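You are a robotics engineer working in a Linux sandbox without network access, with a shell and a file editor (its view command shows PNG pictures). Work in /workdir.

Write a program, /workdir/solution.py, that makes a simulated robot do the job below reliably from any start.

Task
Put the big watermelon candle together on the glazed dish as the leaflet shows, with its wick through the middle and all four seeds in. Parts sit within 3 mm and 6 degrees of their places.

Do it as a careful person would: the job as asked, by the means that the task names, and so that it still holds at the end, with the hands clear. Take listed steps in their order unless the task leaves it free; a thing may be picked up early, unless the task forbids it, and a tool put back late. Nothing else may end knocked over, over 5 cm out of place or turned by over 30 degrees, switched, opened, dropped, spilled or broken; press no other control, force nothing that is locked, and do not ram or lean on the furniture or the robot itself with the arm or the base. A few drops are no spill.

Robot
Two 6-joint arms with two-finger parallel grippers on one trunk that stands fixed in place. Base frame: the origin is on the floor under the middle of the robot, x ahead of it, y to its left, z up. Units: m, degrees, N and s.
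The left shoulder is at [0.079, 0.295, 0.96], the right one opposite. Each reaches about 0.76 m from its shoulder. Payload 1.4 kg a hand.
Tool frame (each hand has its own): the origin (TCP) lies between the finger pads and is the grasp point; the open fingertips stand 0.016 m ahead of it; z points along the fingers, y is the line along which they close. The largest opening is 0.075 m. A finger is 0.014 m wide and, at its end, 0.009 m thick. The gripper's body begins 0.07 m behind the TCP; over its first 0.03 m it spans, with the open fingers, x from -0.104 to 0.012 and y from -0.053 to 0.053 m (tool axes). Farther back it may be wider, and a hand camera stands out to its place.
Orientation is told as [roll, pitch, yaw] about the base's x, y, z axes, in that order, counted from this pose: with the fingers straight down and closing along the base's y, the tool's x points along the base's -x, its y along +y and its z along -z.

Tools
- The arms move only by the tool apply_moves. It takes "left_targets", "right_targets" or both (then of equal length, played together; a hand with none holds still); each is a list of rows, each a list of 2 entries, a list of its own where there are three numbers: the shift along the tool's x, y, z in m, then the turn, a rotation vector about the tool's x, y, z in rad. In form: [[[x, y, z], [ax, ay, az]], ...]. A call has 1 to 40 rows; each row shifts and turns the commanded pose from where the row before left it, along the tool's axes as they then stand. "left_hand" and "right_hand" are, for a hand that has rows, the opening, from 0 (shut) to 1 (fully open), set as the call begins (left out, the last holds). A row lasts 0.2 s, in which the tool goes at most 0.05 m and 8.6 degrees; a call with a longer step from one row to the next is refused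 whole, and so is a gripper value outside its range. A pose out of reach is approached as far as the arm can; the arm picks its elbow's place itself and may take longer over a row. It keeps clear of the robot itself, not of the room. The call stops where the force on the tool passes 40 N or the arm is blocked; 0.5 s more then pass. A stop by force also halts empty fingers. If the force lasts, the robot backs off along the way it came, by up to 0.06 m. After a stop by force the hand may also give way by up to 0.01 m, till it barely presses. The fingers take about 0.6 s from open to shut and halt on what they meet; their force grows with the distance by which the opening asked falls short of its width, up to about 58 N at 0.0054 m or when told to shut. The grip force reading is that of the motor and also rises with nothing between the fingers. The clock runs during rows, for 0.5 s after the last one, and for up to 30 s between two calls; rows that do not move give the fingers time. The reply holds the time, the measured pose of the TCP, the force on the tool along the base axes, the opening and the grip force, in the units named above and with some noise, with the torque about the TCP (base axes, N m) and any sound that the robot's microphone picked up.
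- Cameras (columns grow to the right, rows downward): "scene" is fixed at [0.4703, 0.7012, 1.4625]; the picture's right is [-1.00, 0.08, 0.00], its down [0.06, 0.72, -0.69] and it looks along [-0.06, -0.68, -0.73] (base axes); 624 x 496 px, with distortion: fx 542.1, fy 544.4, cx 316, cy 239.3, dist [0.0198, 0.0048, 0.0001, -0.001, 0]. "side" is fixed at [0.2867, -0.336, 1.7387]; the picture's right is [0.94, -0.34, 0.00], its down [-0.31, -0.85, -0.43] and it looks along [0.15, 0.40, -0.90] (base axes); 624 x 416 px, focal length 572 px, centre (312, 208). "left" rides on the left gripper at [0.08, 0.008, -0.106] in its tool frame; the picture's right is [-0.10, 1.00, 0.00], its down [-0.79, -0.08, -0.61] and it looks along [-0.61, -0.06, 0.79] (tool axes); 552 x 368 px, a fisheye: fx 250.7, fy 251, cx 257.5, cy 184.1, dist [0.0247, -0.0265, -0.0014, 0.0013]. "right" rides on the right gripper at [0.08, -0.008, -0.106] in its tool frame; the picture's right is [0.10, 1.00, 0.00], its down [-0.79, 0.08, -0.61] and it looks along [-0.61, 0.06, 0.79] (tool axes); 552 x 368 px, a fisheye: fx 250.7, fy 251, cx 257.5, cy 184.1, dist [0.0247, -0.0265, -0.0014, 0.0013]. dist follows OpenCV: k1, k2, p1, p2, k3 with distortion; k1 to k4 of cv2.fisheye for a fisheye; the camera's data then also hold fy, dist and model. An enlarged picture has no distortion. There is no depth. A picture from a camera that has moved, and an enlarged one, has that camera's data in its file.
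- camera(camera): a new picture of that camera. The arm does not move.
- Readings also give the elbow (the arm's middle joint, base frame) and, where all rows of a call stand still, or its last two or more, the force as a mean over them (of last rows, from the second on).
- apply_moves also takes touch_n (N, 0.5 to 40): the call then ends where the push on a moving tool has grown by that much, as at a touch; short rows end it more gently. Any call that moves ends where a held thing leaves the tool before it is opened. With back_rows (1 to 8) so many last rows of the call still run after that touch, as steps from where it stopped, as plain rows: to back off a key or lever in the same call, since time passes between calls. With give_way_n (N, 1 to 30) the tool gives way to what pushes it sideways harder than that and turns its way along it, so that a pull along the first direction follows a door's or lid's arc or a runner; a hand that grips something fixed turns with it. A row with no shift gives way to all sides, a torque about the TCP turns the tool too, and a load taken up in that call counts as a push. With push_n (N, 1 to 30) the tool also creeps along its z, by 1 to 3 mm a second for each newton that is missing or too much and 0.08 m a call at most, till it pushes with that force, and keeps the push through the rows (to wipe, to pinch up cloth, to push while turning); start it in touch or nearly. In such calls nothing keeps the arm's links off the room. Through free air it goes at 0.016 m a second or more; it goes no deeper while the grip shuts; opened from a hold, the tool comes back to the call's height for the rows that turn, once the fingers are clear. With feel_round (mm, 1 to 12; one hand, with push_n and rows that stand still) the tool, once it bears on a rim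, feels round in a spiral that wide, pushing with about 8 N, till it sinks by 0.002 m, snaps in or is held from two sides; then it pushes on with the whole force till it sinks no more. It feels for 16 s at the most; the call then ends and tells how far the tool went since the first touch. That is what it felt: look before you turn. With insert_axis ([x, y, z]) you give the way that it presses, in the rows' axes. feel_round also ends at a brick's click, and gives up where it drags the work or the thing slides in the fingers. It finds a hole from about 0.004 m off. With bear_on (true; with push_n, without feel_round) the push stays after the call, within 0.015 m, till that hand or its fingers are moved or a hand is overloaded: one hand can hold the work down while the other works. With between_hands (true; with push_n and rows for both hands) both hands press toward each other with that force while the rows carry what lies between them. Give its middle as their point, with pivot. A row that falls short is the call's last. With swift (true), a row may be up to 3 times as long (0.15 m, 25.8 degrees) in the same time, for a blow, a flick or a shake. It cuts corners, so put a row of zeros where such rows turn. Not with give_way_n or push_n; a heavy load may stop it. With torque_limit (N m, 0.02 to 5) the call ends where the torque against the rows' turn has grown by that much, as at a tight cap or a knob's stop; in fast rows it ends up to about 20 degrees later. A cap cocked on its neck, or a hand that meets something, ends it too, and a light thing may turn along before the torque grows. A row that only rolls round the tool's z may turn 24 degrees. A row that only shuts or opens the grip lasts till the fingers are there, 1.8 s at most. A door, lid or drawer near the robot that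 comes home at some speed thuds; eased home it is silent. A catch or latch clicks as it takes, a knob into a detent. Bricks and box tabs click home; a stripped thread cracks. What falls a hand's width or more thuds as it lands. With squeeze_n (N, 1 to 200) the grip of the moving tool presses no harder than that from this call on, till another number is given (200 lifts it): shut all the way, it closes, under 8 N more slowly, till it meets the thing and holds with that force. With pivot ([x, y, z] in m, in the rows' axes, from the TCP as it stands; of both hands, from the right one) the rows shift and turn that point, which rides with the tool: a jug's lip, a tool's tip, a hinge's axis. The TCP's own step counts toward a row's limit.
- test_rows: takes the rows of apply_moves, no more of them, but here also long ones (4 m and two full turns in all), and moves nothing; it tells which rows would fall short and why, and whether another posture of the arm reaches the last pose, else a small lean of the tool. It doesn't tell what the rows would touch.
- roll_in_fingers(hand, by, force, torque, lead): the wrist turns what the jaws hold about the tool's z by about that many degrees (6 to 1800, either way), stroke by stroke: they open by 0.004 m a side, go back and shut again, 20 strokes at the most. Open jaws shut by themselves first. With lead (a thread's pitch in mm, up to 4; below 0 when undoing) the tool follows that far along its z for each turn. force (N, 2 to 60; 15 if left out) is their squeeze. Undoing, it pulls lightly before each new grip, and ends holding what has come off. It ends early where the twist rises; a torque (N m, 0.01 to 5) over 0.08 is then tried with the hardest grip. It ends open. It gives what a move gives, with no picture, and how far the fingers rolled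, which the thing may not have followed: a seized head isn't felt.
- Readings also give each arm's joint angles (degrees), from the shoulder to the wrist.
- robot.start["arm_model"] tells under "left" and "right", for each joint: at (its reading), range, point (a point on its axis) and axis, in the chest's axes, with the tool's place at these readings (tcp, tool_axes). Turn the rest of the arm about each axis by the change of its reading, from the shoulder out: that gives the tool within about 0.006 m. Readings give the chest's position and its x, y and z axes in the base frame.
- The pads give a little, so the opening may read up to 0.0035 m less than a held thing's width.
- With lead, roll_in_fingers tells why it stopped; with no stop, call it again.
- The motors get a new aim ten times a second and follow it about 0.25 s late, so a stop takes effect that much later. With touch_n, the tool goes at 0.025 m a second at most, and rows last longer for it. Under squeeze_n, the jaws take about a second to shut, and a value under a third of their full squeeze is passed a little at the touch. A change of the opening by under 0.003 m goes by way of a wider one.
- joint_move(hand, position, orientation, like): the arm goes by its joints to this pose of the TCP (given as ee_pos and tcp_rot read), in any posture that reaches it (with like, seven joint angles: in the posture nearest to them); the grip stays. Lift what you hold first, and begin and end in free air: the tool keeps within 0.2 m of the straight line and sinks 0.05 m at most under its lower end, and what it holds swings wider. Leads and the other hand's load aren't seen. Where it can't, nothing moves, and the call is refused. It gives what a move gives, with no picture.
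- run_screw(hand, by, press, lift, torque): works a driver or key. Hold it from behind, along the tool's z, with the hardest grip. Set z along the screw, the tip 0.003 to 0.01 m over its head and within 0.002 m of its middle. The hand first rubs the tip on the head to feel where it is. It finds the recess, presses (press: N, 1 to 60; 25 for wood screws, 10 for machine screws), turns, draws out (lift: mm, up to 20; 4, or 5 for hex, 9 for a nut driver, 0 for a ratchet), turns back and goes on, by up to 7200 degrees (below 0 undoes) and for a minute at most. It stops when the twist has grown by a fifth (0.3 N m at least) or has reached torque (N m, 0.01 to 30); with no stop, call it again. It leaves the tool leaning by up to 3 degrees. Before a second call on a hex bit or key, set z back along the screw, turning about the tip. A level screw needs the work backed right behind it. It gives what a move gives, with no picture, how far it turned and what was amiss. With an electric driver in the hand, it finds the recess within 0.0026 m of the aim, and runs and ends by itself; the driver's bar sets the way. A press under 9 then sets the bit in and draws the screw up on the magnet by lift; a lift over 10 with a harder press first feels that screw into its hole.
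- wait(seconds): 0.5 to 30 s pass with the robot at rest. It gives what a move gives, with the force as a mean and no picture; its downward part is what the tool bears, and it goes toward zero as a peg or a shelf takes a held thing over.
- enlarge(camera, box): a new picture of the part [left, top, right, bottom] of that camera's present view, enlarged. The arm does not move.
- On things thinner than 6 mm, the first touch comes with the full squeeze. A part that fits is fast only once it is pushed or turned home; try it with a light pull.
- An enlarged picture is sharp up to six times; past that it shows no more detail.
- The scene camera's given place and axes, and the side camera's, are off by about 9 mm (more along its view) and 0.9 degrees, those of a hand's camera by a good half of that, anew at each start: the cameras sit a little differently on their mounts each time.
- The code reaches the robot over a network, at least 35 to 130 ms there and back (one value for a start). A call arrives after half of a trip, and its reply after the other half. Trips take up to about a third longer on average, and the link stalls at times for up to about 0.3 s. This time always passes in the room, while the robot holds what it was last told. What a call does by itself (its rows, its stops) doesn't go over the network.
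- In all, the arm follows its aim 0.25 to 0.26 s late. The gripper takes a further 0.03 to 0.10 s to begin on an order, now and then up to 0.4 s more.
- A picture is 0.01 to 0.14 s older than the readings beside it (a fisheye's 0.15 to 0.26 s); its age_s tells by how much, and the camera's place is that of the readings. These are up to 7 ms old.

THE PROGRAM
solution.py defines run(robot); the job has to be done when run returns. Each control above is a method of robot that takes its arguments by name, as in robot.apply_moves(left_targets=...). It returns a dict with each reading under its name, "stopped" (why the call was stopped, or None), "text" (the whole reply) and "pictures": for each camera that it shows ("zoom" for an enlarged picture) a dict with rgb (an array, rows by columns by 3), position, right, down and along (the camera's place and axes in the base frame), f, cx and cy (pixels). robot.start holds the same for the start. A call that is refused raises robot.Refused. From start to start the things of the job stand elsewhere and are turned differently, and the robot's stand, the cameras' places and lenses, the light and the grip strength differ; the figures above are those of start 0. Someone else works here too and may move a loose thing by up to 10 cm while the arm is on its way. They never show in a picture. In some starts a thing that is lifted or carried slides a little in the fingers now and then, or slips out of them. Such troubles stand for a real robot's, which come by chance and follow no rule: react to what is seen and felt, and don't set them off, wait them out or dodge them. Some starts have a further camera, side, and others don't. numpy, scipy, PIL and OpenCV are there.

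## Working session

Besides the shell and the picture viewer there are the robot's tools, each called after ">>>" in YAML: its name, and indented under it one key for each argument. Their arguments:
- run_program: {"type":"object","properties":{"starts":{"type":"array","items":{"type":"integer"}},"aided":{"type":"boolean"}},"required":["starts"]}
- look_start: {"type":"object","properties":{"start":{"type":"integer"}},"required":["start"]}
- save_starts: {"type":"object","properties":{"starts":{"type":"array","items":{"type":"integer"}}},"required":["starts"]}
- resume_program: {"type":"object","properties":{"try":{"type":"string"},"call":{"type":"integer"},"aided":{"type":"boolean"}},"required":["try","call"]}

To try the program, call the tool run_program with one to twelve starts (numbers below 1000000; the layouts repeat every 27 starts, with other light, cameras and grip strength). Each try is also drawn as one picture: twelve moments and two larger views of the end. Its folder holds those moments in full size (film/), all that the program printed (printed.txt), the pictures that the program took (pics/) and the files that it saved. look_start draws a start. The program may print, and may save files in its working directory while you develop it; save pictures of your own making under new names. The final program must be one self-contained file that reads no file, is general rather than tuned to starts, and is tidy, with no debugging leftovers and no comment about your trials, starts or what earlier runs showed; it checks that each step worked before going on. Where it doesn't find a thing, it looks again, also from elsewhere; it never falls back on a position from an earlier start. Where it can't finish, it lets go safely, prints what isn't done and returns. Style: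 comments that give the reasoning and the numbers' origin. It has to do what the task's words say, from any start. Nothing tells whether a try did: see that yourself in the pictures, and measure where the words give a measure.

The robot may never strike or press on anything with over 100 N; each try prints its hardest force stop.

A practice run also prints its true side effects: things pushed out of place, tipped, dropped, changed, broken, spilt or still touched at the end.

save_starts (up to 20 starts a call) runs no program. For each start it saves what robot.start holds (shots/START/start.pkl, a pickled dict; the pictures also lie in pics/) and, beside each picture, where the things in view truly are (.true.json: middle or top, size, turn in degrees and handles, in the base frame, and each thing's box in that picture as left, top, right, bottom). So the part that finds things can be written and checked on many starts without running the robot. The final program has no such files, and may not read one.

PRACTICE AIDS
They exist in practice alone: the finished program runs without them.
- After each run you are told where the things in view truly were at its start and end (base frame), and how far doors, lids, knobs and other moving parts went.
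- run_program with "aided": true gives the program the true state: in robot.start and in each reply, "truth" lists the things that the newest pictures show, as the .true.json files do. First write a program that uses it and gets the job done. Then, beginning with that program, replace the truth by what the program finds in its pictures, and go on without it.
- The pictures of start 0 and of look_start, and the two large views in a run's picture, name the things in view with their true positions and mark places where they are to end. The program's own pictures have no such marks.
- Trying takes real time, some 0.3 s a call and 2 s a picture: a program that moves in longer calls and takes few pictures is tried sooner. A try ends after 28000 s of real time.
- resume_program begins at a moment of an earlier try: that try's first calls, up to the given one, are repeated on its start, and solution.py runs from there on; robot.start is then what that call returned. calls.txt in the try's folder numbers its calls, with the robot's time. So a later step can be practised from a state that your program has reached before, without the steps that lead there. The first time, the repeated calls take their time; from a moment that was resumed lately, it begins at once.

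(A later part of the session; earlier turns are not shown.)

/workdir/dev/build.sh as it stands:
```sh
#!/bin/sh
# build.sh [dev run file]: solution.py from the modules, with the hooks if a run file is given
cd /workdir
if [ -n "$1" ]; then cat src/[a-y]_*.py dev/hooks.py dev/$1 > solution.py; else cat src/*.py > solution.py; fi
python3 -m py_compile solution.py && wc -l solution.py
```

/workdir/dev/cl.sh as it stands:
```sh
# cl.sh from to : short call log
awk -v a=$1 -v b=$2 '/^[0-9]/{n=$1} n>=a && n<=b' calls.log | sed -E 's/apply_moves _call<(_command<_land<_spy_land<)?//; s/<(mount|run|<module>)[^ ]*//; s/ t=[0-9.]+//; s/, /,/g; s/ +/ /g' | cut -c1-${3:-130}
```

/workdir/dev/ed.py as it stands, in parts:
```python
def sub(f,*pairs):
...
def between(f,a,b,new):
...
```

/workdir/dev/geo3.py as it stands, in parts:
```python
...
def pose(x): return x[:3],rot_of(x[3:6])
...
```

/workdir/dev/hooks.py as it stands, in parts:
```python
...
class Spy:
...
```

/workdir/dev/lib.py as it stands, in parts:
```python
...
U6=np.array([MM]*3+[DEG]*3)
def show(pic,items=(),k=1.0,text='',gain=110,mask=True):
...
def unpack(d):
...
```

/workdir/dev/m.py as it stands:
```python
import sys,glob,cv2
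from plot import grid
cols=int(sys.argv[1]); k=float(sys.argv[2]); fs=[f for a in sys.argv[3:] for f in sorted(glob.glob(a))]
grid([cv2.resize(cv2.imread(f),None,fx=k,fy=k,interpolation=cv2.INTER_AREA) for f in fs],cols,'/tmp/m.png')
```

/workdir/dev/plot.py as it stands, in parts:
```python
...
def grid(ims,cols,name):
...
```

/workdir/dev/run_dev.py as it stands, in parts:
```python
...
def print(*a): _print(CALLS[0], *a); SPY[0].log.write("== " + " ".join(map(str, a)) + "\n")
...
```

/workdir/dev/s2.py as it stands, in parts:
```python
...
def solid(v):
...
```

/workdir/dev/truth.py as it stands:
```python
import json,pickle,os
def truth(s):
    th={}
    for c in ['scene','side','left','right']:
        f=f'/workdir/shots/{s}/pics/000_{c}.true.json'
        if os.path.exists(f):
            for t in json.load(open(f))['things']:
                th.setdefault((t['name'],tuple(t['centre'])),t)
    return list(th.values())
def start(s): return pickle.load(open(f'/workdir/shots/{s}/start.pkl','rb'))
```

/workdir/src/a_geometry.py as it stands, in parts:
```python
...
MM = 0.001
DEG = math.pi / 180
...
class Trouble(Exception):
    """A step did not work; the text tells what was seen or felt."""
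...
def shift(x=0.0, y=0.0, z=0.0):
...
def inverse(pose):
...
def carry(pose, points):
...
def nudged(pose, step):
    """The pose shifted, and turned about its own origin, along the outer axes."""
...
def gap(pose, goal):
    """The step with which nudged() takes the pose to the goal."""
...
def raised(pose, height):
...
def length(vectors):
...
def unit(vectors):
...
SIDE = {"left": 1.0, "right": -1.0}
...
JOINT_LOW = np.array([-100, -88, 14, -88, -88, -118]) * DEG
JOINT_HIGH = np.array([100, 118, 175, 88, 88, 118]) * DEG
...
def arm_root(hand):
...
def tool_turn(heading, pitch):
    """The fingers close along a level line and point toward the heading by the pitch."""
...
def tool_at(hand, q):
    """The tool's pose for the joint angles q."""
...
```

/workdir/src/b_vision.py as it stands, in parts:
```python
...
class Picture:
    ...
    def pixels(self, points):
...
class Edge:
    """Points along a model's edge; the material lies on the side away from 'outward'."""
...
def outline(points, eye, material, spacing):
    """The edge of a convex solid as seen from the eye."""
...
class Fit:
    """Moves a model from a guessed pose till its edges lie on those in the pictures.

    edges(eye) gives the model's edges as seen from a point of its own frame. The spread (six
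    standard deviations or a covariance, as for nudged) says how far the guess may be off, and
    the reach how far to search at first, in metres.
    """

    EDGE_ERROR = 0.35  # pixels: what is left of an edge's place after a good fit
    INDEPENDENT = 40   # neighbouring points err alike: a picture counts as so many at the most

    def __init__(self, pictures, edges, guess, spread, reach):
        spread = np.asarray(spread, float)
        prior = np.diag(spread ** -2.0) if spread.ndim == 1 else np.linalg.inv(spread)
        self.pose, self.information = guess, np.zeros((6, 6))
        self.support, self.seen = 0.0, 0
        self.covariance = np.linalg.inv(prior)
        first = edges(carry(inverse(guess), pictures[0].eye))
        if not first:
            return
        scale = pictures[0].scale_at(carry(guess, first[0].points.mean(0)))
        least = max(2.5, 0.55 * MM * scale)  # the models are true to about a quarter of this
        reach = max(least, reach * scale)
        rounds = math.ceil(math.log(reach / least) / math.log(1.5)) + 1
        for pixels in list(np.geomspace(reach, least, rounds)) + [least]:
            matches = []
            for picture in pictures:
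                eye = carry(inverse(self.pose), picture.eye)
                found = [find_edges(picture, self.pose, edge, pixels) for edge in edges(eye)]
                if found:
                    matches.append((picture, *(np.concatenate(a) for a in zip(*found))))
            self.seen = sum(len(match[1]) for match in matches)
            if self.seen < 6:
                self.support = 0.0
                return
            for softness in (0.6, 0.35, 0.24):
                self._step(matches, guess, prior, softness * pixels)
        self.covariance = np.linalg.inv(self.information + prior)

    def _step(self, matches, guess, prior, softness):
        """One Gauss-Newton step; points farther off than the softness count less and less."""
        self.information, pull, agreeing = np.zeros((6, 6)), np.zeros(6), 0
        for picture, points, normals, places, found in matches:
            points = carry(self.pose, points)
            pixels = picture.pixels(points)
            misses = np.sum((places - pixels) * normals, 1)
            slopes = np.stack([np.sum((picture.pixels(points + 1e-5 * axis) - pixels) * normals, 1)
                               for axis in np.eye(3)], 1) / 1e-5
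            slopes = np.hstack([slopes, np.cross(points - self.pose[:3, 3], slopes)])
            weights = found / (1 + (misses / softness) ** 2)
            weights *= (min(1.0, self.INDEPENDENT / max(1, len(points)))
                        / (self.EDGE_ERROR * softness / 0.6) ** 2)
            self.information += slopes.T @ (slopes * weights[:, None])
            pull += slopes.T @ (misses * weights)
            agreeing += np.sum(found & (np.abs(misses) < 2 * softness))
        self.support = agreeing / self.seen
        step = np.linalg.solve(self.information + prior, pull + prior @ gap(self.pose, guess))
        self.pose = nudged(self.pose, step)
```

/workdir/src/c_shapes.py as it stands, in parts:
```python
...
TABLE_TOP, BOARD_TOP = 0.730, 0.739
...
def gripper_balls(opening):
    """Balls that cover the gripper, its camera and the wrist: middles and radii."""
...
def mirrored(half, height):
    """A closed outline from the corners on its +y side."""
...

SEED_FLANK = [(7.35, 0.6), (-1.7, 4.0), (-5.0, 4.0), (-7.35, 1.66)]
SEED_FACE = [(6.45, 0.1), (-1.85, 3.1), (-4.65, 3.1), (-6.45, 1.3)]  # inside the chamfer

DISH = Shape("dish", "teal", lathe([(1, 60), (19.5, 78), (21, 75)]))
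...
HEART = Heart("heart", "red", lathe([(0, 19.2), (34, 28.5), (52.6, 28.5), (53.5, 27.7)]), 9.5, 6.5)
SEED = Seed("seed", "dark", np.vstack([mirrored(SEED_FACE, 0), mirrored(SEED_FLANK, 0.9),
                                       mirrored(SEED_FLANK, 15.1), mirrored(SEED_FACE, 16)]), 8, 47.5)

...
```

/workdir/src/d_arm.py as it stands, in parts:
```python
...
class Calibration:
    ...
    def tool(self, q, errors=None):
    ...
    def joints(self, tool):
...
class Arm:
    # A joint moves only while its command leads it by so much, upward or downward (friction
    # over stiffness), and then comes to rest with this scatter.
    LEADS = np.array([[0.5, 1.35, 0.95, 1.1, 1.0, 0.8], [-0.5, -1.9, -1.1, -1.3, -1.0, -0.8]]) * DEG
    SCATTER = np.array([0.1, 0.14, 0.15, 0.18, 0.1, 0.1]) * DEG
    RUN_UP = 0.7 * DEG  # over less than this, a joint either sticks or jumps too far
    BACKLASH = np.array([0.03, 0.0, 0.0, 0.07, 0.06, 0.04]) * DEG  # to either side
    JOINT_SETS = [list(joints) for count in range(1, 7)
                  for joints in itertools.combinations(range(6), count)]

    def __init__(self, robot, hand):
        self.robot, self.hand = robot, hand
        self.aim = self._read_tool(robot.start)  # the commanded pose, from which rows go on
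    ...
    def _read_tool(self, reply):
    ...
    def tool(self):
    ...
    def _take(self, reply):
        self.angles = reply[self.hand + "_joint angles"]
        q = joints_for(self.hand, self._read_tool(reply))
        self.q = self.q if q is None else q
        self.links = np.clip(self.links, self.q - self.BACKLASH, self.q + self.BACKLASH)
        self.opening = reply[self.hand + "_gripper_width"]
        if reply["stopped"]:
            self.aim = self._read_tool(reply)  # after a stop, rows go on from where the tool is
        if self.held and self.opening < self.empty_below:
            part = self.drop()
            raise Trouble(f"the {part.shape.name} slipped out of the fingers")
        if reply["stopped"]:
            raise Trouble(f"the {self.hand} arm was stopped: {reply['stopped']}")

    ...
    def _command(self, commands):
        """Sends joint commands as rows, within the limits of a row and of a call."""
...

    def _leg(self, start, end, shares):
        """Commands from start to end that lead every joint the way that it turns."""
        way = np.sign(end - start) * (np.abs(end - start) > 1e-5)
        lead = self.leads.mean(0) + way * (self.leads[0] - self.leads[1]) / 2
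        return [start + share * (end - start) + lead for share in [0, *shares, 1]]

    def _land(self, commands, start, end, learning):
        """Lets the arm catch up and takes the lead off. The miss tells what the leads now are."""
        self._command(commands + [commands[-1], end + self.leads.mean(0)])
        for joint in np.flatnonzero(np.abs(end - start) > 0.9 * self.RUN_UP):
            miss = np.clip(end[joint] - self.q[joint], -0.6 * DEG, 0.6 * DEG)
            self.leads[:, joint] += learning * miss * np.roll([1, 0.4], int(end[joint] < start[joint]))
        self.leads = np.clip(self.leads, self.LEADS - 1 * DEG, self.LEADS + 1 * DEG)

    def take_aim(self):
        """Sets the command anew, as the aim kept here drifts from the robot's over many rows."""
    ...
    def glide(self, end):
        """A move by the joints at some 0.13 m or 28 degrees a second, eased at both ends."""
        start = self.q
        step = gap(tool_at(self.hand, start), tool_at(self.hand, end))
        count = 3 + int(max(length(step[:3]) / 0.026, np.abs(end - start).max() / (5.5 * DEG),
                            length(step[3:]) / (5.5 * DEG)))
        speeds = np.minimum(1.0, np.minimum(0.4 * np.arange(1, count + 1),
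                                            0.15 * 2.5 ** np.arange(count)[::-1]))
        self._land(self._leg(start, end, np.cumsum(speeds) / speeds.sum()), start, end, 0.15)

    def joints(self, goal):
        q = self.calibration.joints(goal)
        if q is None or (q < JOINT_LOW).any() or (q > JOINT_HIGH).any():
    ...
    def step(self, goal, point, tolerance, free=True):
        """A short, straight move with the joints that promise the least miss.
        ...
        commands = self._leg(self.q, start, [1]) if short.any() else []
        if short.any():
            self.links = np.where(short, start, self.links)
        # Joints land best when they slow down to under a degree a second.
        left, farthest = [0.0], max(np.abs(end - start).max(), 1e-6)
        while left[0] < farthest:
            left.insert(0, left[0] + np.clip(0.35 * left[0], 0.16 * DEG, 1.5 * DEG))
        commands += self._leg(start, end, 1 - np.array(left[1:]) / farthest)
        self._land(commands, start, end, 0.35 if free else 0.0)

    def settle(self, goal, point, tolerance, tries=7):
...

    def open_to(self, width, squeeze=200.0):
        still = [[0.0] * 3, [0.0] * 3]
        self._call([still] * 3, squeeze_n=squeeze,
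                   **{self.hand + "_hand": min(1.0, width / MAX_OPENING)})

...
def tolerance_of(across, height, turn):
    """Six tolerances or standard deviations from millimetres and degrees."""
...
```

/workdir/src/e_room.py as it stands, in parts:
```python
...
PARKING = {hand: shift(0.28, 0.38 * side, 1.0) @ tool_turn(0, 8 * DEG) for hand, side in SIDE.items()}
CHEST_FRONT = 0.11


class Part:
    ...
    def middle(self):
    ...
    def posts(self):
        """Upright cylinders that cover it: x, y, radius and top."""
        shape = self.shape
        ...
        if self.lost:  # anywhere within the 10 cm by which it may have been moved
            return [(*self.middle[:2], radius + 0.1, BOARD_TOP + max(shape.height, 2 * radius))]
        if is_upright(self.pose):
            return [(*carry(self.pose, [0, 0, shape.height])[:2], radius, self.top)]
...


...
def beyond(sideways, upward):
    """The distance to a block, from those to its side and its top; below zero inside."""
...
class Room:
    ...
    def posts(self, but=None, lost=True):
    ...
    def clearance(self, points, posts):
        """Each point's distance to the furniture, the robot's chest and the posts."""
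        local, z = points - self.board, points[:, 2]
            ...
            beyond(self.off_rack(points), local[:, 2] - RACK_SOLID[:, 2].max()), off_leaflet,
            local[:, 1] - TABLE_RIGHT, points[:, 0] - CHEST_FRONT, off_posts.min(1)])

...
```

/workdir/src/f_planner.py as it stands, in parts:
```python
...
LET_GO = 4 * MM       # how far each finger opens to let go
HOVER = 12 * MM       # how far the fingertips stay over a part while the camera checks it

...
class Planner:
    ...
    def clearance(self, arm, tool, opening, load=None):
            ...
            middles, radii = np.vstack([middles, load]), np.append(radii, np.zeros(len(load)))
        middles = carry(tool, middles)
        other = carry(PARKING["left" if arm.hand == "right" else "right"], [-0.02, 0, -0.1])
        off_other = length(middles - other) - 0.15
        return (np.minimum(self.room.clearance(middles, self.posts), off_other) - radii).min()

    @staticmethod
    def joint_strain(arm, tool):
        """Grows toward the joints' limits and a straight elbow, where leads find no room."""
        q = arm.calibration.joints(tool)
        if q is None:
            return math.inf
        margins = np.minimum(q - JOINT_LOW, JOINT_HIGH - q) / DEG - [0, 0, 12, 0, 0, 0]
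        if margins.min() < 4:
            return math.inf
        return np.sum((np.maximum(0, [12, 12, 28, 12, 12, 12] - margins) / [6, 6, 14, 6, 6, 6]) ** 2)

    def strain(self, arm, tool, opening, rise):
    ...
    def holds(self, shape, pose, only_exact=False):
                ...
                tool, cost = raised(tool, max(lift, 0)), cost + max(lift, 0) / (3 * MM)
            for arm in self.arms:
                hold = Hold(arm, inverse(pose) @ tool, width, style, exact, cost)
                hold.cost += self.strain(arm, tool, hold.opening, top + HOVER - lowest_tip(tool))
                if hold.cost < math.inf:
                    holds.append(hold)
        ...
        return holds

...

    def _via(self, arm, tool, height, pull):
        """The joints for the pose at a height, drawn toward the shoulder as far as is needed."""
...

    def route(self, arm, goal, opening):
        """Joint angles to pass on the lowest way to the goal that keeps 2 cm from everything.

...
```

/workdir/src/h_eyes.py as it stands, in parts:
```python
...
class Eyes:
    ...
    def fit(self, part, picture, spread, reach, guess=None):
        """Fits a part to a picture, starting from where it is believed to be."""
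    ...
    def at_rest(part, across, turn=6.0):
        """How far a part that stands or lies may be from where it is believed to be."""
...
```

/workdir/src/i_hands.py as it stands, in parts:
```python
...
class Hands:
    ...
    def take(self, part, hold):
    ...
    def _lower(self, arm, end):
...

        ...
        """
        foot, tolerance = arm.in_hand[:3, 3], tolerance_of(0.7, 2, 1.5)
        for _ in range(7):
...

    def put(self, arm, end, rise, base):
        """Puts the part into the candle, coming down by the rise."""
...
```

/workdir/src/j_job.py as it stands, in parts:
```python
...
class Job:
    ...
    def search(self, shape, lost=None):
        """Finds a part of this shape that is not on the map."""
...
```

```bash
cd /workdir/runs/019_start1; ls film; grep -n '^29[258] \|^30[0-9] ' calls.log | cut -c1-260 | head -8; cd ../../dev; python3 m.py 2 1.2 '../runs/019_start1/film/*09*' '../runs/019_start1/film/*10*' '../start0/pics/000_scene.png' '../start0/pics/000_side.png'
```

```text
00_0s.png
01_24s.png
02_70s.png
03_106s.png
04_149s.png
05_187s.png
06_265s.png
07_329s.png
08_409s.png
09_510s.png
10_712s.png
11_808s.png
462:292 apply_moves _call<_command<_land<_spy_land<glide<_travel right n=23 t=658.9 p=[0.2432, 0.0502, 0.8073] F=[2.4, 5.2, -1.1] w=0.0746 g=0.1  
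466:295 apply_moves _call<_command<_land<_spy_land<glide<_travel right n=11 t=665.4 p=[0.2225, -0.0098, 0.814] F=[1.4, 3.2, -0.3] w=0.0746 g=0.0  
471:298 apply_moves _call<open_to<withdraw<recover<_spy_recover<build right n=3 t=671.8 p=[0.2226, -0.01, 0.8141] F=[1.4, 2.1, -0.6] w=0.0746 g=0.1  
474:300 camera look<look<_leads<search<bring_map_up_to_date<_spy_update 
475:301 apply_moves _call<_command<_land<_spy_land<glide<_travel right n=24 t=674.5 p=[0.2227, -0.0101, 0.8142] F=[1.3, 1.9, 0.2] w=0.0746 g=0.1  
477:302 camera look<look<_leads<search<bring_map_up_to_date<_spy_update 
478:303 apply_moves _call<_command<_land<_spy_land<glide<_travel right n=29 t=676.0 p=[0.2227, -0.0101, 0.8142] F=[0.5, 3.2, -1.1] w=0.0746 g=0.1  
480:304 camera look<look<_leads<search<bring_map_up_to_date<_spy_update 
```

View /tmp/m.png

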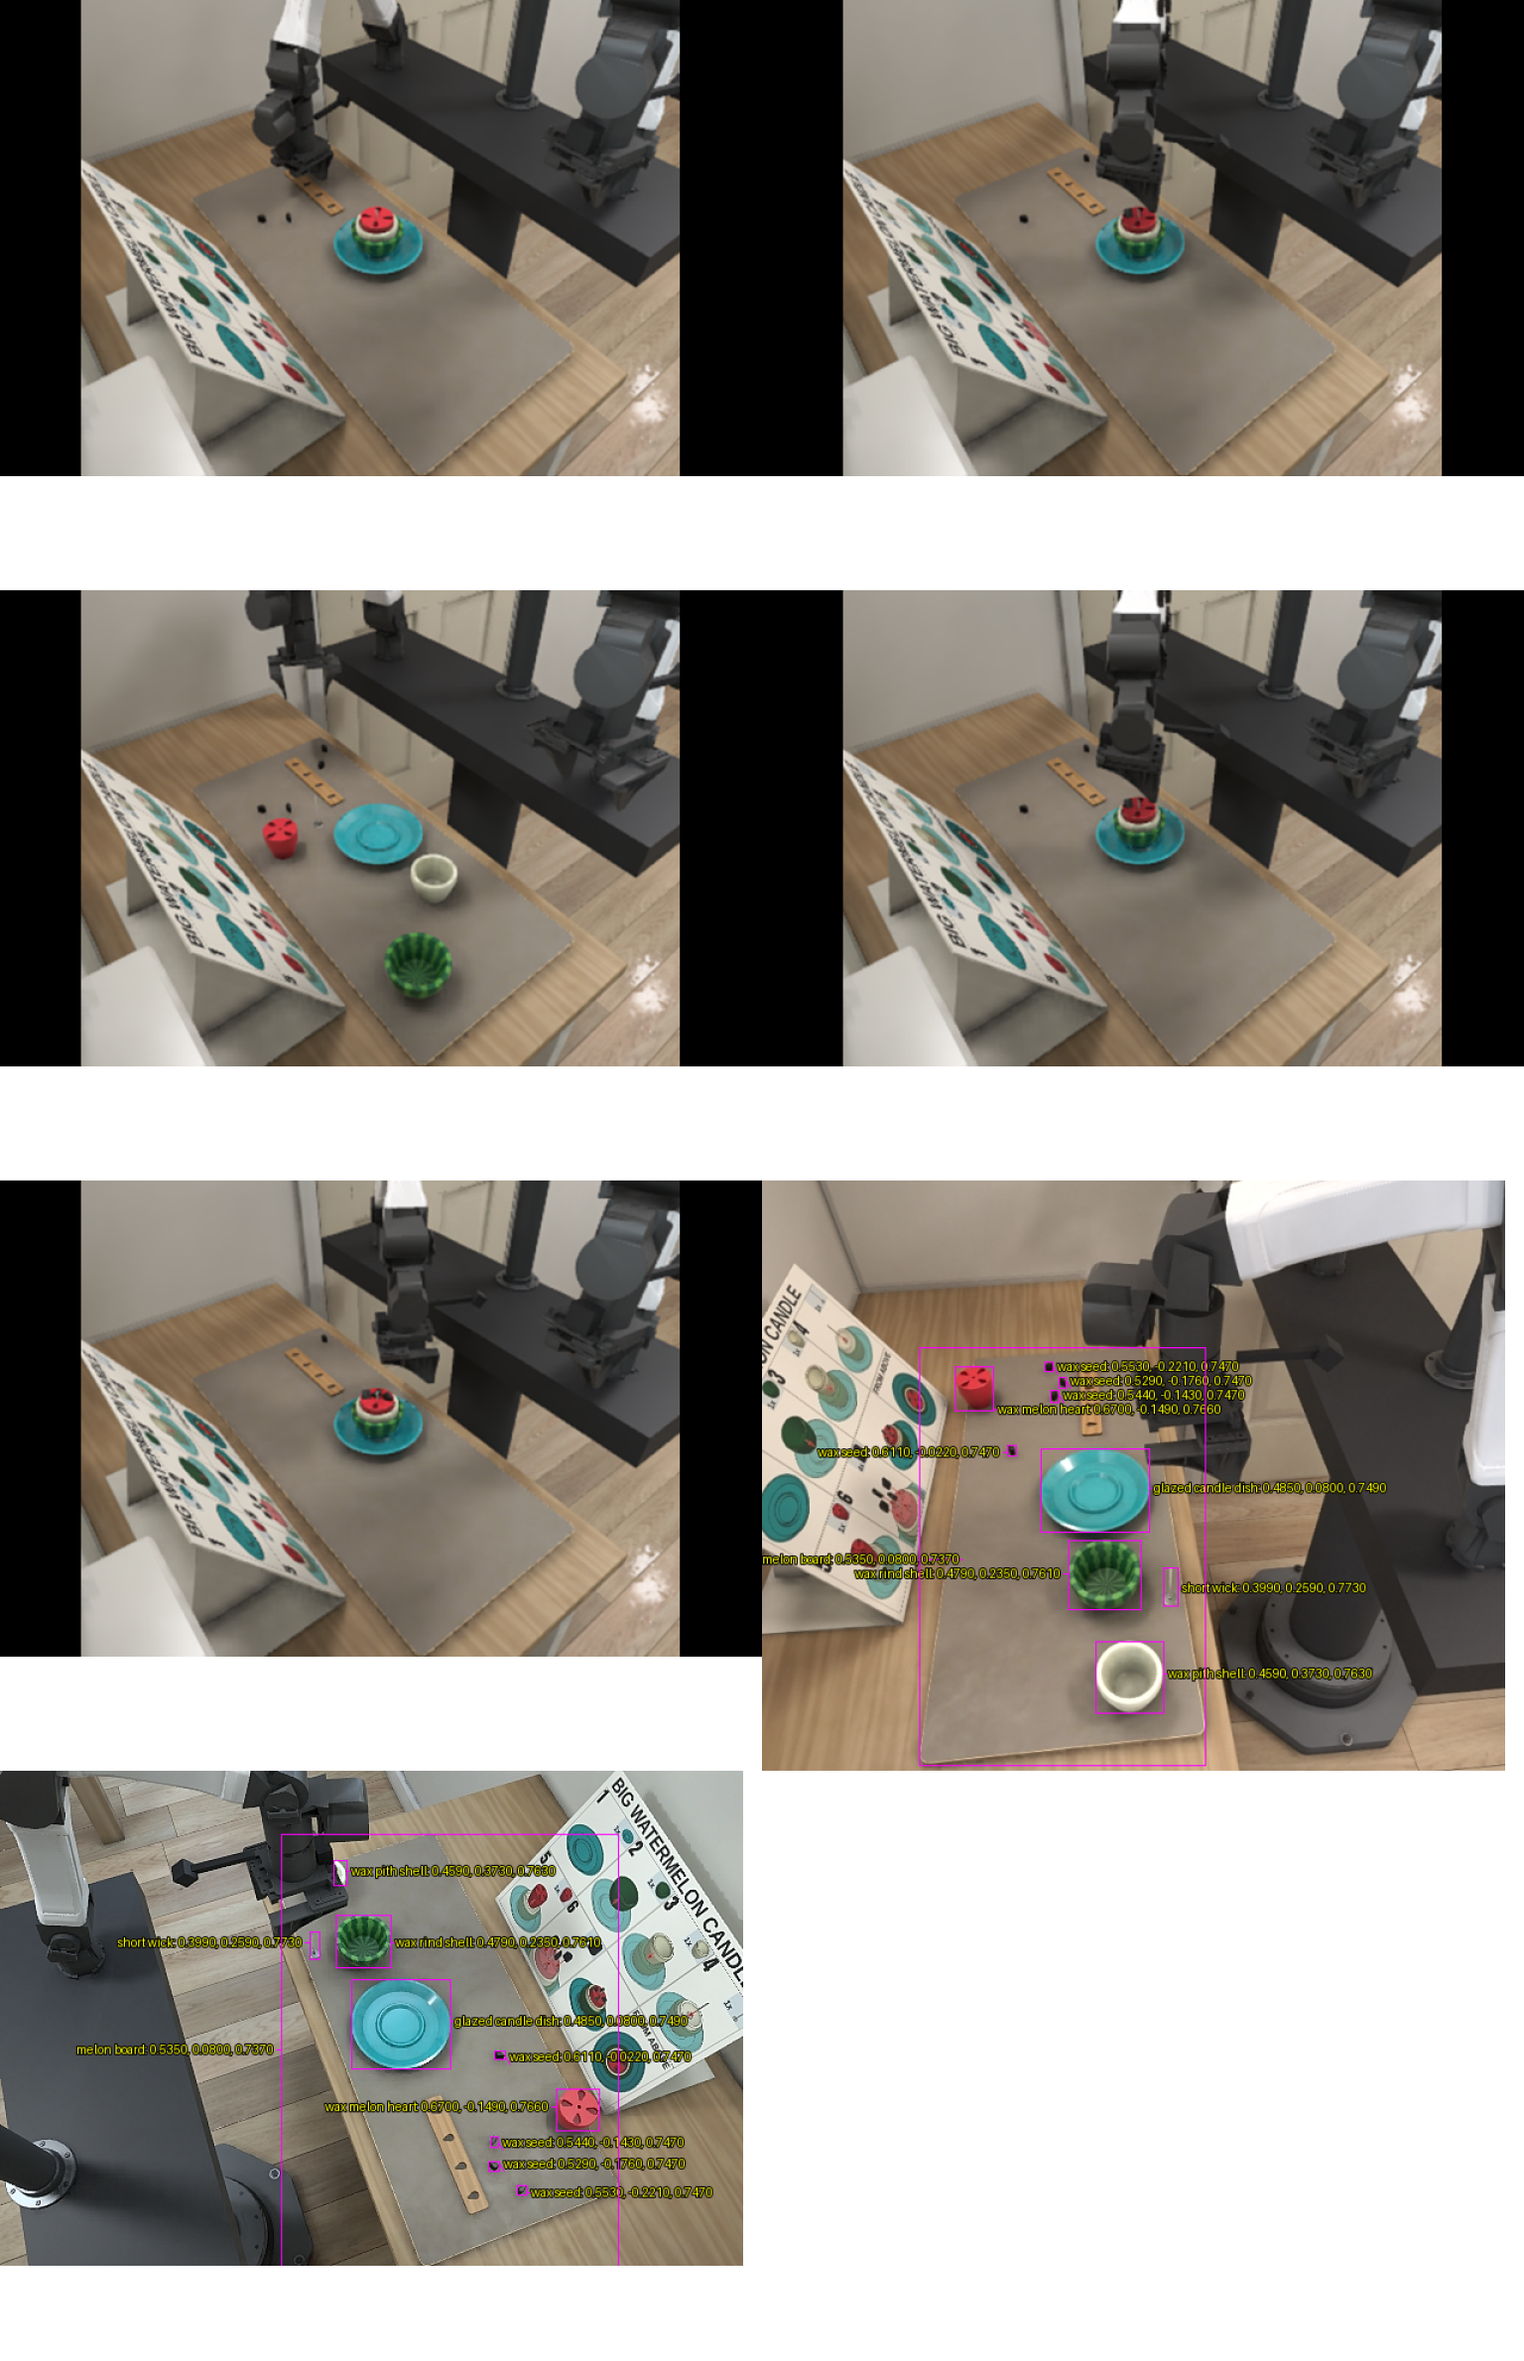

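```bash
cd /workdir/dev && cat > run_self.py <<'E'
@guarded
def run(robot):
    robot = Spy(robot); arms = [Arm(robot, h) for h in SIDE]
    for arm in arms: arm.take_aim(); arm.glide(arm.joints(PARKING[arm.hand]))
    arm = arms[1]; take = Arm._take
    def t(self, reply): take(self, reply); LAST[:] = [reply]
    LAST = []; Arm._take = t
    for q in ([59, 30, 84, 66, 2, -30], [59, 45, 84, 52, 2, -30], [67, 42, 88, 50, 2, 52]):
        arm.glide(np.array(q) * DEG); print(arm.q / DEG)
    print(LAST[0]["text"][:700])
E
./build.sh run_self.py
```

```text
2119 solution.py
```

>>> run_program:
  starts: [1]
  aided: true

```text
start 1: the program ran to its end; ended at 21 s after 7 calls; force stops 0; side effects: none; picture: runs/021_start1/film.png
truly, at the start (base frame, m): wax rind shell middle [0.512, 0.333, 0.761], turned 52.0 degrees; wax pith shell middle [0.389, 0.228, 0.763], turned 1.0 degrees; short wick middle [0.447, -0.022, 0.773], turned 68.0 degrees; wax melon heart middle [0.533, 0.001, 0.766], turned 59.0 degrees; wax seed middle [0.47, -0.087, 0.747], turned -99.0 degrees; wax seed middle [0.512, -0.116, 0.747], turned 144.0 degrees; wax seed middle [0.346, -0.166, 0.747], turned 10.0 degrees; wax seed middle [0.307, -0.213, 0.747], turned -77.0 degrees; glazed candle dish middle [0.385, 0.08, 0.749], turned -90.0 degrees; melon board middle [0.435, 0.08, 0.737], turned -90.0 degrees
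truly, at the end (base frame, m): wax rind shell middle [0.512, 0.333, 0.761], turned 52.0 degrees; wax pith shell middle [0.389, 0.228, 0.763], turned 1.0 degrees; short wick middle [0.447, -0.022, 0.773], turned 68.0 degrees; wax melon heart middle [0.533, 0.001, 0.766], turned 59.0 degrees; wax seed middle [0.47, -0.087, 0.747], turned -99.0 degrees; wax seed middle [0.512, -0.116, 0.747], turned 144.0 degrees; wax seed middle [0.346, -0.166, 0.747], turned 10.0 degrees; wax seed middle [0.307, -0.213, 0.747], turned -77.0 degrees; glazed candle dish middle [0.385, 0.08, 0.749], turned -90.0 degrees; melon board middle [0.435, 0.08, 0.737], turned -90.0 degrees
[ 59.1  30.1  83.9  66.    2.  -30.2]
[ 59.   44.5  84.8  51.6   2.  -30.1]
[65.1 42.5 87.8 50.1  2.3 31.7]
time: 20.6
left_ee_pos: [0.2813, 0.3808, 1.0034]
left_tcp_rot: [0.3, -7.8, 0.2]
left_force: [1.2, -0.6, 1.5]
left_torque: [0.03, -0.05, 0.03]
left_gripper_width: 0.0753
left_grip_force: 0.1
left_joint angles: [-18.3, -5.5, 0.0, 103.6, 74.4, 87.9, -17.9]
left_elbow: [0.0542, 0.2972, 1.2222]
right_ee_pos: [0.237, 0.0418, 0.801]
right_tcp_rot: [2.2, -0.8, 96.8]
right_force: [2.4, 3.5, -1.0]
right_torque: [-0.07, 0.01, -0.06]
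right_gripper_width: 0.075
right_grip_force: 0.0
right_joint angles: [65.1, 42.5, 0.0, 87.8, 50.2, 87.8, -31.7]
right_elbow: [0.1428, -0.1179, 1.1572]
right hand out of reach, approached as far as the arm can: row 15 (row 15: the arm would meet the robot's body; short by 0.
```

```bash
cd /workdir/dev
cat >> lib.py <<'E'
def load_ck(f):
    class U(pickle.Unpickler):
        def persistent_load(s,k): return None if k=='robot' else globals()[k]
    return U(open(f,'rb')).load()
E
cat > sf.py <<'E'
from lib import *
import re
O=pickle.load(open('../runs/020_start1/self.pkl','rb')); xs=np.arange(.36,.13,-.006)
mid,rad=gripper_balls(.075)
for front,top,back in ((.16,.86,.115),(.17,.865,.115),(.17,.875,.12)):
    c=[]
    for y,z,h,p,t in O:
        m=re.search(r'\(row (\d+): ([^;]*);',t)
        if m and 'body' in m[2]:
            B=carry(shift(xs[int(m[1])-1],y,z)@tool_turn(h*DEG,p*DEG),mid); c.append((np.minimum(beyond(B[:,0]-front,B[:,2]-top),B[:,0]-back)-rad).min()/MM)
    print(front,top,back,np.sort(c)[-12:],np.median(c))
E
OMP_NUM_THREADS=1 python3 sf.py; cd ../runs/019_start24; sh ../../dev/cl.sh 96 122 110 | grep -v turn; ls ck*
```

```text
0.16 0.86 0.115 [ 1.91  1.91  2.65  2.65  2.65  2.65  4.53  4.53 13.38 13.38 15.15 15.15] -9.999999999999984
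0.17 0.865 0.115 [-7.35 -7.35 -7.35 -7.35 -5.5  -5.5  -4.5  -4.39  2.65  2.65  3.97  3.97] -16.270601129353818
0.17 0.875 0.12 [-9.54 -9.54 -9.5  -9.39 -7.35 -7.35 -7.35 -7.35 -2.81 -2.81  0.88  0.88] -17.50000000000014
96 enlarge zoom<check_seat<move_one<_spy_move<build 
== pith 0.55 [ 0.5 -0.3 -0.4 0.3 1.1 4. ]
== the pith does not sit in its place
97 open_to<withdraw<recover<_spy_recover<build left n=3 p=[0.3359,0.1614,0.8294] F=[-0.2,0.1,0.1] w=0.0243 g=0
98 open_to<views<examine<bring_map_up_to_date<_spy_update left n=3 p=[0.336,0.1613,0.8295] F=[0.1,-0.5,-0.7] w
99 glide<_travel left n=7 p=[0.3364,0.1609,0.8441] F=[1.1,-1.0,0.0] w=0.0748 g=0.1 
100 glide<_travel left n=8 p=[0.3356,0.1291,0.8828] F=[-2.2,1.5,-0.4] w=0.0748 g=0.1 
101 camera look<look<examine<bring_map_up_to_date<_spy_update<build 
102 enlarge zoom<examine<bring_map_up_to_date<_spy_update<build 
103 glide<_travel left n=23 p=[0.3393,0.1296,0.8845] F=[0.7,-0.4,-0.7] w=0.0748 g=0.1 
104 camera look<look<examine<bring_map_up_to_date<_spy_update<build 
105 enlarge zoom<examine<bring_map_up_to_date<_spy_update<build 
106 glide<_travel left n=7 p=[0.3391,0.1297,0.8896] F=[-0.7,0.2,-0.6] w=0.0748 g=0.0 
107 camera look<look<_leads<search<bring_map_up_to_date<_spy_update 
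108 glide<_travel left n=23 p=[0.3366,0.1281,0.8896] F=[-0.2,0.6,-0.5] w=0.0748 g=0.1 
109 camera look<look<_leads<search<bring_map_up_to_date<_spy_update 
110 glide<_travel left n=19 p=[0.3201,0.0936,0.8843] F=[0.3,-1.2,-1.1] w=0.0748 g=0.0 
111 camera look<look<_leads<search<bring_map_up_to_date<_spy_update 
112 glide<_travel left n=39 p=[0.3384,0.2019,0.8687] F=[-1.2,0.7,0.1] w=0.0748 g=0.1 
113 camera look<look<_leads<search<bring_map_up_to_date<_spy_update 
== there is no free way for the left arm
114 open_to<withdraw<recover<_spy_recover<build left n=3 p=[0.3385,0.2018,0.8687] F=[-0.8,0.3,-0.1] w=0.0748 g
115 glide<_travel left n=12 p=[0.3397,0.1293,0.8883] F=[-1.1,1.3,-0.5] w=0.0748 g=0.1 
116 camera look<look<_leads<search<bring_map_up_to_date<_spy_update 
117 glide<_travel left n=23 p=[0.3373,0.1289,0.8894] F=[0.0,0.6,0.7] w=0.0748 g=0.0 
118 camera look<look<_leads<search<bring_map_up_to_date<_spy_update 
119 glide<_travel left n=26 p=[0.3391,0.2019,0.8693] F=[-1.2,0.5,-0.9] w=0.0748 g=0.0 
120 camera look<look<_leads<search<bring_map_up_to_date<_spy_update 
121 glide<_travel left n=39 p=[0.318,0.0951,0.883] F=[0.3,0.1,-1.2] w=0.0748 g=0.1 
122 camera look<look<_leads<search<bring_map_up_to_date<_spy_update 
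== there is no free way for the left arm
ck_0047.pkl
ck_0071.pkl
ck_0096.pkl
ck_0097.pkl
ck_0113.pkl
ck_0114.pkl
ck_0122.pkl
ck_0123.pkl
ck_0129.pkl
ck_0130.pkl
ck_0138.pkl
ck_0139.pkl
ck_0147.pkl
ck_0148.pkl
ck_0154.pkl
ck_0155.pkl
ck_0163.pkl
ck_0164.pkl
ck_0172.pkl
ck_0173.pkl
```

```bash
cd /workdir/dev && cat ed.py && cat > e1.py <<'E'
from ed import *
V='../src/b_vision.py'; C='../src/c_shapes.py'; D='../src/d_arm.py'; R='../src/e_room.py'; P='../src/f_planner.py'; H='../src/i_hands.py'; J='../src/j_job.py'; Y='../src/h_eyes.py'
sub(V,'''    INDEPENDENT = 40   # neighbouring points err alike: a picture counts as so many at the most
''','''    INDEPENDENT = 40   # neighbouring points err alike: a picture counts as so many at the most
    SIZE_ERROR = 0.15 * MM  # a model seems too large or small by so much, at its outline
''','''            slopes = np.hstack([slopes, np.cross(points - self.pose[:3, 3], slopes)])
''','''            spokes = points - points.mean(0)
            growth = np.sum(slopes * spokes, 1) / (length(spokes).mean() + 1e-9)
            slopes = np.hstack([slopes, np.cross(points - self.pose[:3, 3], slopes)])
''','''            self.information += slopes.T @ (slopes * weights[:, None])
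            pull += slopes.T @ (misses * weights)
''','''            # What a slightly wrong size explains as well is not put down to the distance.
            weighed = slopes.T * weights
            weighed -= (np.outer(weighed @ growth, growth * weights)
                        / (growth ** 2 @ weights + self.SIZE_ERROR ** -2))
            self.information += weighed @ slopes
            pull += weighed @ misses
''','''            if self.seen < 6:
''','''            matches = [match for match in matches if len(match[1])]
            if self.seen < 6:
''')
sub(C,'''SEED_FLANK = [(7.35, 0.6), (-1.7, 4.0), (-5.0, 4.0), (-7.35, 1.66)]
SEED_FACE = [(6.45, 0.1), (-1.85, 3.1), (-4.65, 3.1), (-6.45, 1.3)]  # inside the chamfer
''','''SEED_FLANK = np.array([(7.0, 0.56), (-1.6, 3.95), (-5.05, 3.95), (-7.3, 1.6)])
SEED_FACE = 0.78 * SEED_FLANK  # inside the chamfer
''','''mirrored(SEED_FLANK, 0.9)''','''mirrored(SEED_FLANK, 1.4)''','''mirrored(SEED_FLANK, 15.1)''','''mirrored(SEED_FLANK, 14.6)''')
sub(D,'''    LEADS = np.array([[0.5, 1.35, 0.95, 1.1, 1.0, 0.8], [-0.5, -1.9, -1.1, -1.3, -1.0, -0.8]]) * DEG
''','''    LEADS = np.array([[0.55, 1.55, 0.9, 1.15, 1.05, 0.85],
                      [-0.55, -2.05, -1.2, -1.3, -1.1, -0.85]]) * DEG
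    # The shoulder's grow with its load: by so much for each metre that the hand is past 0.4 m.
    SHOULDER_LEADS = np.array([2.6, -4.3]) * DEG
''','''        if reply["stopped"]:
            self.aim = self._read_tool(reply)  # after a stop, rows go on from where the tool is
''','''        stopped = reply["stopped"] or "out of reach" in reply["text"] and "out of reach"
        if stopped:
            self.aim = self._read_tool(reply)  # after a stop, rows go on from near the tool
''','''        if reply["stopped"]:
            raise Trouble(f"the {self.hand} arm was stopped: {reply['stopped']}")
''','''        if stopped:
            raise Trouble(f"the {self.hand} arm was stopped: {stopped}")
''')
between(D,'    def _leg(','        for joint in np.flat','''    def _lead(self, q, way):
        """How far the command has to be ahead at q for the joints to turn that way, or to rest."""
        leads = self.leads.copy()
        hand = carry(tool_at(self.hand, q), [-0.03, 0, -0.12]) - arm_root(self.hand)
        leads[:, 1] += self.SHOULDER_LEADS * (length(hand[:2]) - 0.4)
        return leads.mean(0) + way * (leads[0] - leads[1]) / 2

    def _leg(self, start, end, shares):
        """Commands from start to end that lead every joint the way that it turns."""
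        way = np.sign(end - start) * (np.abs(end - start) > 1e-5)
        return [q + self._lead(q, way) for q in start + np.outer([0, *shares, 1], end - start)]

    def _land(self, commands, start, end, learning):
        """Lets the arm catch up and takes the lead off. The miss tells what the leads now are."""
        self._command(commands + [commands[-1], end + self._lead(end, 0)])
''')
sub(D,'''        self._land(self._leg(start, end, np.cumsum(speeds) / speeds.sum()), start, end, 0.15)
''','''        self._land(self._leg(start, end, np.cumsum(speeds) / speeds.sum()), start, end, 0.15)
        if np.abs(self.q - end).max() > 2.5 * DEG:  # eight times the usual miss
            raise Trouble(f"the {self.hand} arm does not follow its command")
''','''        self._land(commands, start, end, 0.35 if free else 0.0)
''','''        # On the way down among things, a miss may come from a touch and teaches nothing.
        self._land(commands, start, end, 0.35 * (free or lifts @ turns > 0))
''','''    def open_to(self''','''    def press(self):
        """Lets the shoulder sink by a degree, a few newtons' worth; tells if the hand is borne."""
        start, end = self.q, self.q + [0, 1.1 * DEG, 0, 0, 0, 0]
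        self._land(self._leg(start, end, np.arange(1, 7) / 7), start, end, 0.0)
        return self.q[1] - start[1] < 0.4 * DEG

    def open_to(self''')
sub(R,'''CHEST_FRONT = 0.11
''','''''',"""'s distance to the furniture, the robot's chest and the posts.""","""'s distance to the furniture and the posts.""",'points[:, 0] - CHEST_FRONT, ','')
sub(R,'''            return [(*self.middle[:2], radius + 0.1, BOARD_TOP + max(shape.height, 2 * radius))]
''','''            return [(*self.middle[:2], radius + 0.1, BOARD_TOP + max(shape.height, 2 * radius))]
''')
sub(P,'''        middles = carry(tool, middles)
        other = carry(PARKING["left" if arm.hand == "right" else "right"], [-0.02, 0, -0.1])
        off_other = length(middles - other) - 0.15
        return (np.minimum(self.room.clearance(middles, self.posts), off_other) - radii).min()
''','''        points = carry(tool, middles)
        other = carry(PARKING["left" if arm.hand == "right" else "right"], [-0.02, 0, -0.1])
        free = np.minimum(self.room.clearance(points, self.posts), length(points - other) - 0.15)
        q = arm.calibration.joints(tool) if tool[0, 3] < 0.4 else None
        if q is not None:  # the robot keeps clear of itself by the pose that it reads
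            x, _, z = carry(tool_at(arm.hand, q), middles).T
            free = np.minimum.reduce([free, beyond(x - STAND_FRONT, z - STAND_TOP), x - TRUNK_FRONT])
        return (free - radii).min()
''','''HOVER = 12''','''# Nearer than this to the stand that carries the arms, or to what is on it, rows fall short.
STAND_FRONT, STAND_TOP, TRUNK_FRONT = 0.17, 0.875, 0.12
HOVER = 12''')
between(P,'    def _via(','    def route(','''    @staticmethod
    def _via(arm, tool, height, pull):
        """Joints for about this pose at a height, drawn toward the shoulder as far as is needed."""
        inward = unit((arm_root(arm.hand) - tool[:3, 3]) * [1, 1, 0])
        for more in np.arange(0, 0.2, 0.005):
            q = arm.calibration.joints(shift(*inward * (pull + more)) @ raised(tool, height - tool[2, 3]))
            if q is not None and q[2] > JOINT_LOW[2] + 14 * DEG:
                return np.clip(q, JOINT_LOW + 4 * DEG, JOINT_HIGH - 4 * DEG)
        return None

''')
between(H,'        foot, tolerance = arm.in_hand[:3, 3], tolerance_of(0.7, 2, 1.5)','    def put(self','''        def height():
            return gap(end, arm.tool @ arm.in_hand)[2]

        for aim in np.array([40, 12, -1]) * MM:
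            if height() > aim + 8 * MM or aim < 0:
                arm.step(raised(end, aim) @ inverse(arm.in_hand), arm.in_hand[:3, 3],
                         tolerance_of(0.7, 2, 1.5), free=False)
                if height() > aim + 8 * MM:
                    break
        for _ in range(3):
            if arm.press():
                break
        return height()

''')
sub(J,'''        for arm in self.arms:
            if arm.held:
                self.hands.put_down''','''        for arm in self.arms:
            arm.take_aim()
            if arm.held:
                self.hands.put_down''')
E
python3 e1.py && cat > s3.py <<'E'
from lib import *
for f,p,g in pickle.load(open('seeds.pkl','rb')):
    p=unpack(p); g2=nudged(g,[.8*MM,-.8*MM,0,0,0,0]); fit=Fit([p],SEED.edges,g2,Eyes.at_rest(Part(SEED,g),4),5*MM); print(f'{fit.support:.2f}',(gap(g,fit.pose)/U6).round(1),end=' | ')
E
OMP_NUM_THREADS=1 python3 s3.py
```

```text
def sub(f,*pairs):
    f='/workdir/src/'+f if '/' not in f else f
    s=open(f).read()
    for a,b in zip(pairs[::2],pairs[1::2]):
        assert a in s,(f,a); s=s.replace(a,b)
    open(f,'w').write(s)
def between(f,a,b,new):
    f='/workdir/src/'+f if '/' not in f else f
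    s=open(f).read(); i=s.index(a); j=s.index(b,i) if b else len(s); open(f,'w').write(s[:i]+new+s[j:])
0.75 [ 0.   1.3 -0.  -0.4 -0.5 -0.3] | 0.93 [ 0.1  0.4  0.1 -0.7  0.  -2. ] | 0.82 [-0.5 -0.3  0.  -1.3  0.5 -0.2] | 0.94 [ 0.3  0.8 -0.  -0.   0.1  0.4] | 0.68 [-0.1 -0.6  0.  -0.1 -0.4 -4.9] | 0.58 [-0.3 -0.   0.  -0.6 -0.5 -3.4] | 0.92 [-0.2  0.2 -0.  -0.1 -0.1 -0.4] | 0.90 [-0.1  0.8 -0.  -0.1 -0.2 -0.2] | 0.90 [-1.5 -0.  -0.1 -0.4  0.2 -0. ] | 0.98 [ 1.2  0.4 -0.1  0.   0.3 -0.2] | 1.00 [-0.9 -1.5  0.  -0.1 -0.1  0.2] | 0.74 [-0.6 -0.1  0.  -1.4 -0.7 -1.7] | 0.89 [ 0.1  0.7  0.1 -0.8 -0.  -2. ] | 0.82 [-0.   0.2  0.2 -0.4  0.   1.7] | 0.78 [ 1.  -0.5  0.  -0.2  0.1  1.3] | 0.91 [ 0.5  0.3 -0.1  0.1  0.3  0.3] | 0.90 [ 0.7 -0.5 -0.  -0.1  0.2  0.2] | 0.94 [ 0.9 -0.4 -0.  -0.3 -0.1  0.7] | 0.89 [ 1.3 -0.  -0.1 -0.3  0.3  0.6] | 0.47 [ 0.3  0.7 -0.  -1.2 -0.3  5.2] | 0.68 [-0.3 -0.2 -0.  -0.7 -0.2  5.5] | 0.97 [ 0.6 -0.2 -0.  -0.1 -0.3 -0.5] | 0.98 [ 0.4  0.9 -0.1 -0.4  0.1 -0.6] | 0.82 [ 1.9 -0.1  0.   0.5  0.3  0.3] | 0.79 [ 1.1 -0.3  0.   0.5  0.6 -1. ] | 0.97 [ 1.1  1.6 -0.1  0.2  0.3  0.3] | 0.96 [-0.6  1.1 -0.1 -0.6  0.1  0.6] | 0.69 [ 0.1  0.5 -0.  -1.4 -0.2  5.6] | 0.72 [ 0.   0.5 -0.  -1.7 -0.3  4.4] | 
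```

```bash
cd /workdir/dev && cat > s3.py <<'E'
from lib import *
S=[(f,unpack(p),g) for f,p,g in pickle.load(open('seeds.pkl','rb'))]
def sil(eye): return [outline(SEED.solid,eye,'dark',.5*MM)]
def face(eye): return sil(eye)+[Edge(mirrored(SEED_FACE,16),[0,0,.016],'dark',.5*MM)]
from scipy.spatial import ConvexHull
H=ConvexHull(SEED.solid)
def mk(lim):
    def ed(eye):
        c=np.sum(H.equations[:,:3]*unit(eye-SEED.solid[H.simplices].mean(1)),1); out=[]
        for i in np.flatnonzero(c>lim):
            for k,n in enumerate(H.neighbors[i]):
                if c[n]<=lim:
                    ab=SEED.solid[np.delete(H.simplices[i],k)]
                    if length(ab[0]-ab[1])>.3*MM:
                        e=Edge(ab,ab.mean(0),'dark',.5*MM,False); o=ab[0]-SEED.solid[H.simplices[i][k]]; o-=e.along[0]*(o@e.along[0]); e.outward=np.tile(unit(o),(len(e.points),1)); out.append(e)
        e=out[0]; e.points,e.along,e.outward=(np.vstack([getattr(x,a) for x in out]) for a in ('points','along','outward')); return [e]
    return ed
rng=np.random.default_rng(0); D=[(np.append(rng.normal(0,1.2*MM,2),[0,0,0,rng.normal(0,4*DEG)])) for _ in range(4)]
ims=[]
for name,ed in (('sil',sil),('face',face),('g.15',mk(.15)),('g.27',mk(.27)),('g.35',mk(.35))):
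    R=[]
    for k,(f,p,g) in enumerate(S):
        fs=[Fit([p],ed,nudged(g,d),Eyes.at_rest(Part(SEED,g),4),5*MM) for d in D]; e=np.array([gap(g,x.pose)/U6 for x in fs])
        R.append([np.mean([x.support for x in fs]),min(x.support for x in fs),length(e[:,:2].std(0)),np.sqrt(np.mean(e[:,5]**2))])
        if k in (0,4,5,19,20,27,11) and name!='g.15':
            im=show(p,[(ed,fs[0].pose)],1,'',gain=260,mask=False); c=p.pixels(carry(g,SEED.middle)).astype(int)
            ims.append(cv2.copyMakeBorder(im,200,200,200,200,0)[c[1]+200-130:c[1]+330,c[0]+200-90:c[0]+290])
    R=np.array(R); print(name,R.mean(0),'worst',np.sort(R[:,1])[:6],np.sort(R[:,2])[-4:],np.sort(R[:,3])[-5:])
grid(ims,7,'/tmp/m.png')
E
OMP_NUM_THREADS=1 python3 s3.py
```

```text
sil [0.83 0.82 0.03 1.57] worst [0.46 0.54 0.55 0.63 0.67 0.67] [0.06 0.1  0.16 0.18] [4.57 4.74 5.32 5.56 5.58]
face [0.72 0.71 0.02 1.5 ] worst [0.35 0.45 0.46 0.48 0.56 0.57] [0.04 0.06 0.07 0.22] [4.52 5.09 5.58 5.77 5.79]
g.15 [0.84 0.83 0.05 1.29] worst [0.53 0.53 0.56 0.59 0.59 0.71] [0.04 0.07 0.5  0.61] [1.94 1.98 2.68 6.57 8.49]
g.27 [0.77 0.76 0.04 1.16] worst [0.47 0.47 0.53 0.53 0.54 0.56] [0.06 0.13 0.24 0.26] [1.97 2.03 2.68 3.22 5.84]
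g.35 [0.68 0.67 0.07 1.3 ] worst [0.13 0.4  0.44 0.47 0.48 0.49] [0.07 0.09 0.11 1.48] [1.6  1.81 2.98 3.67 6.99]
```

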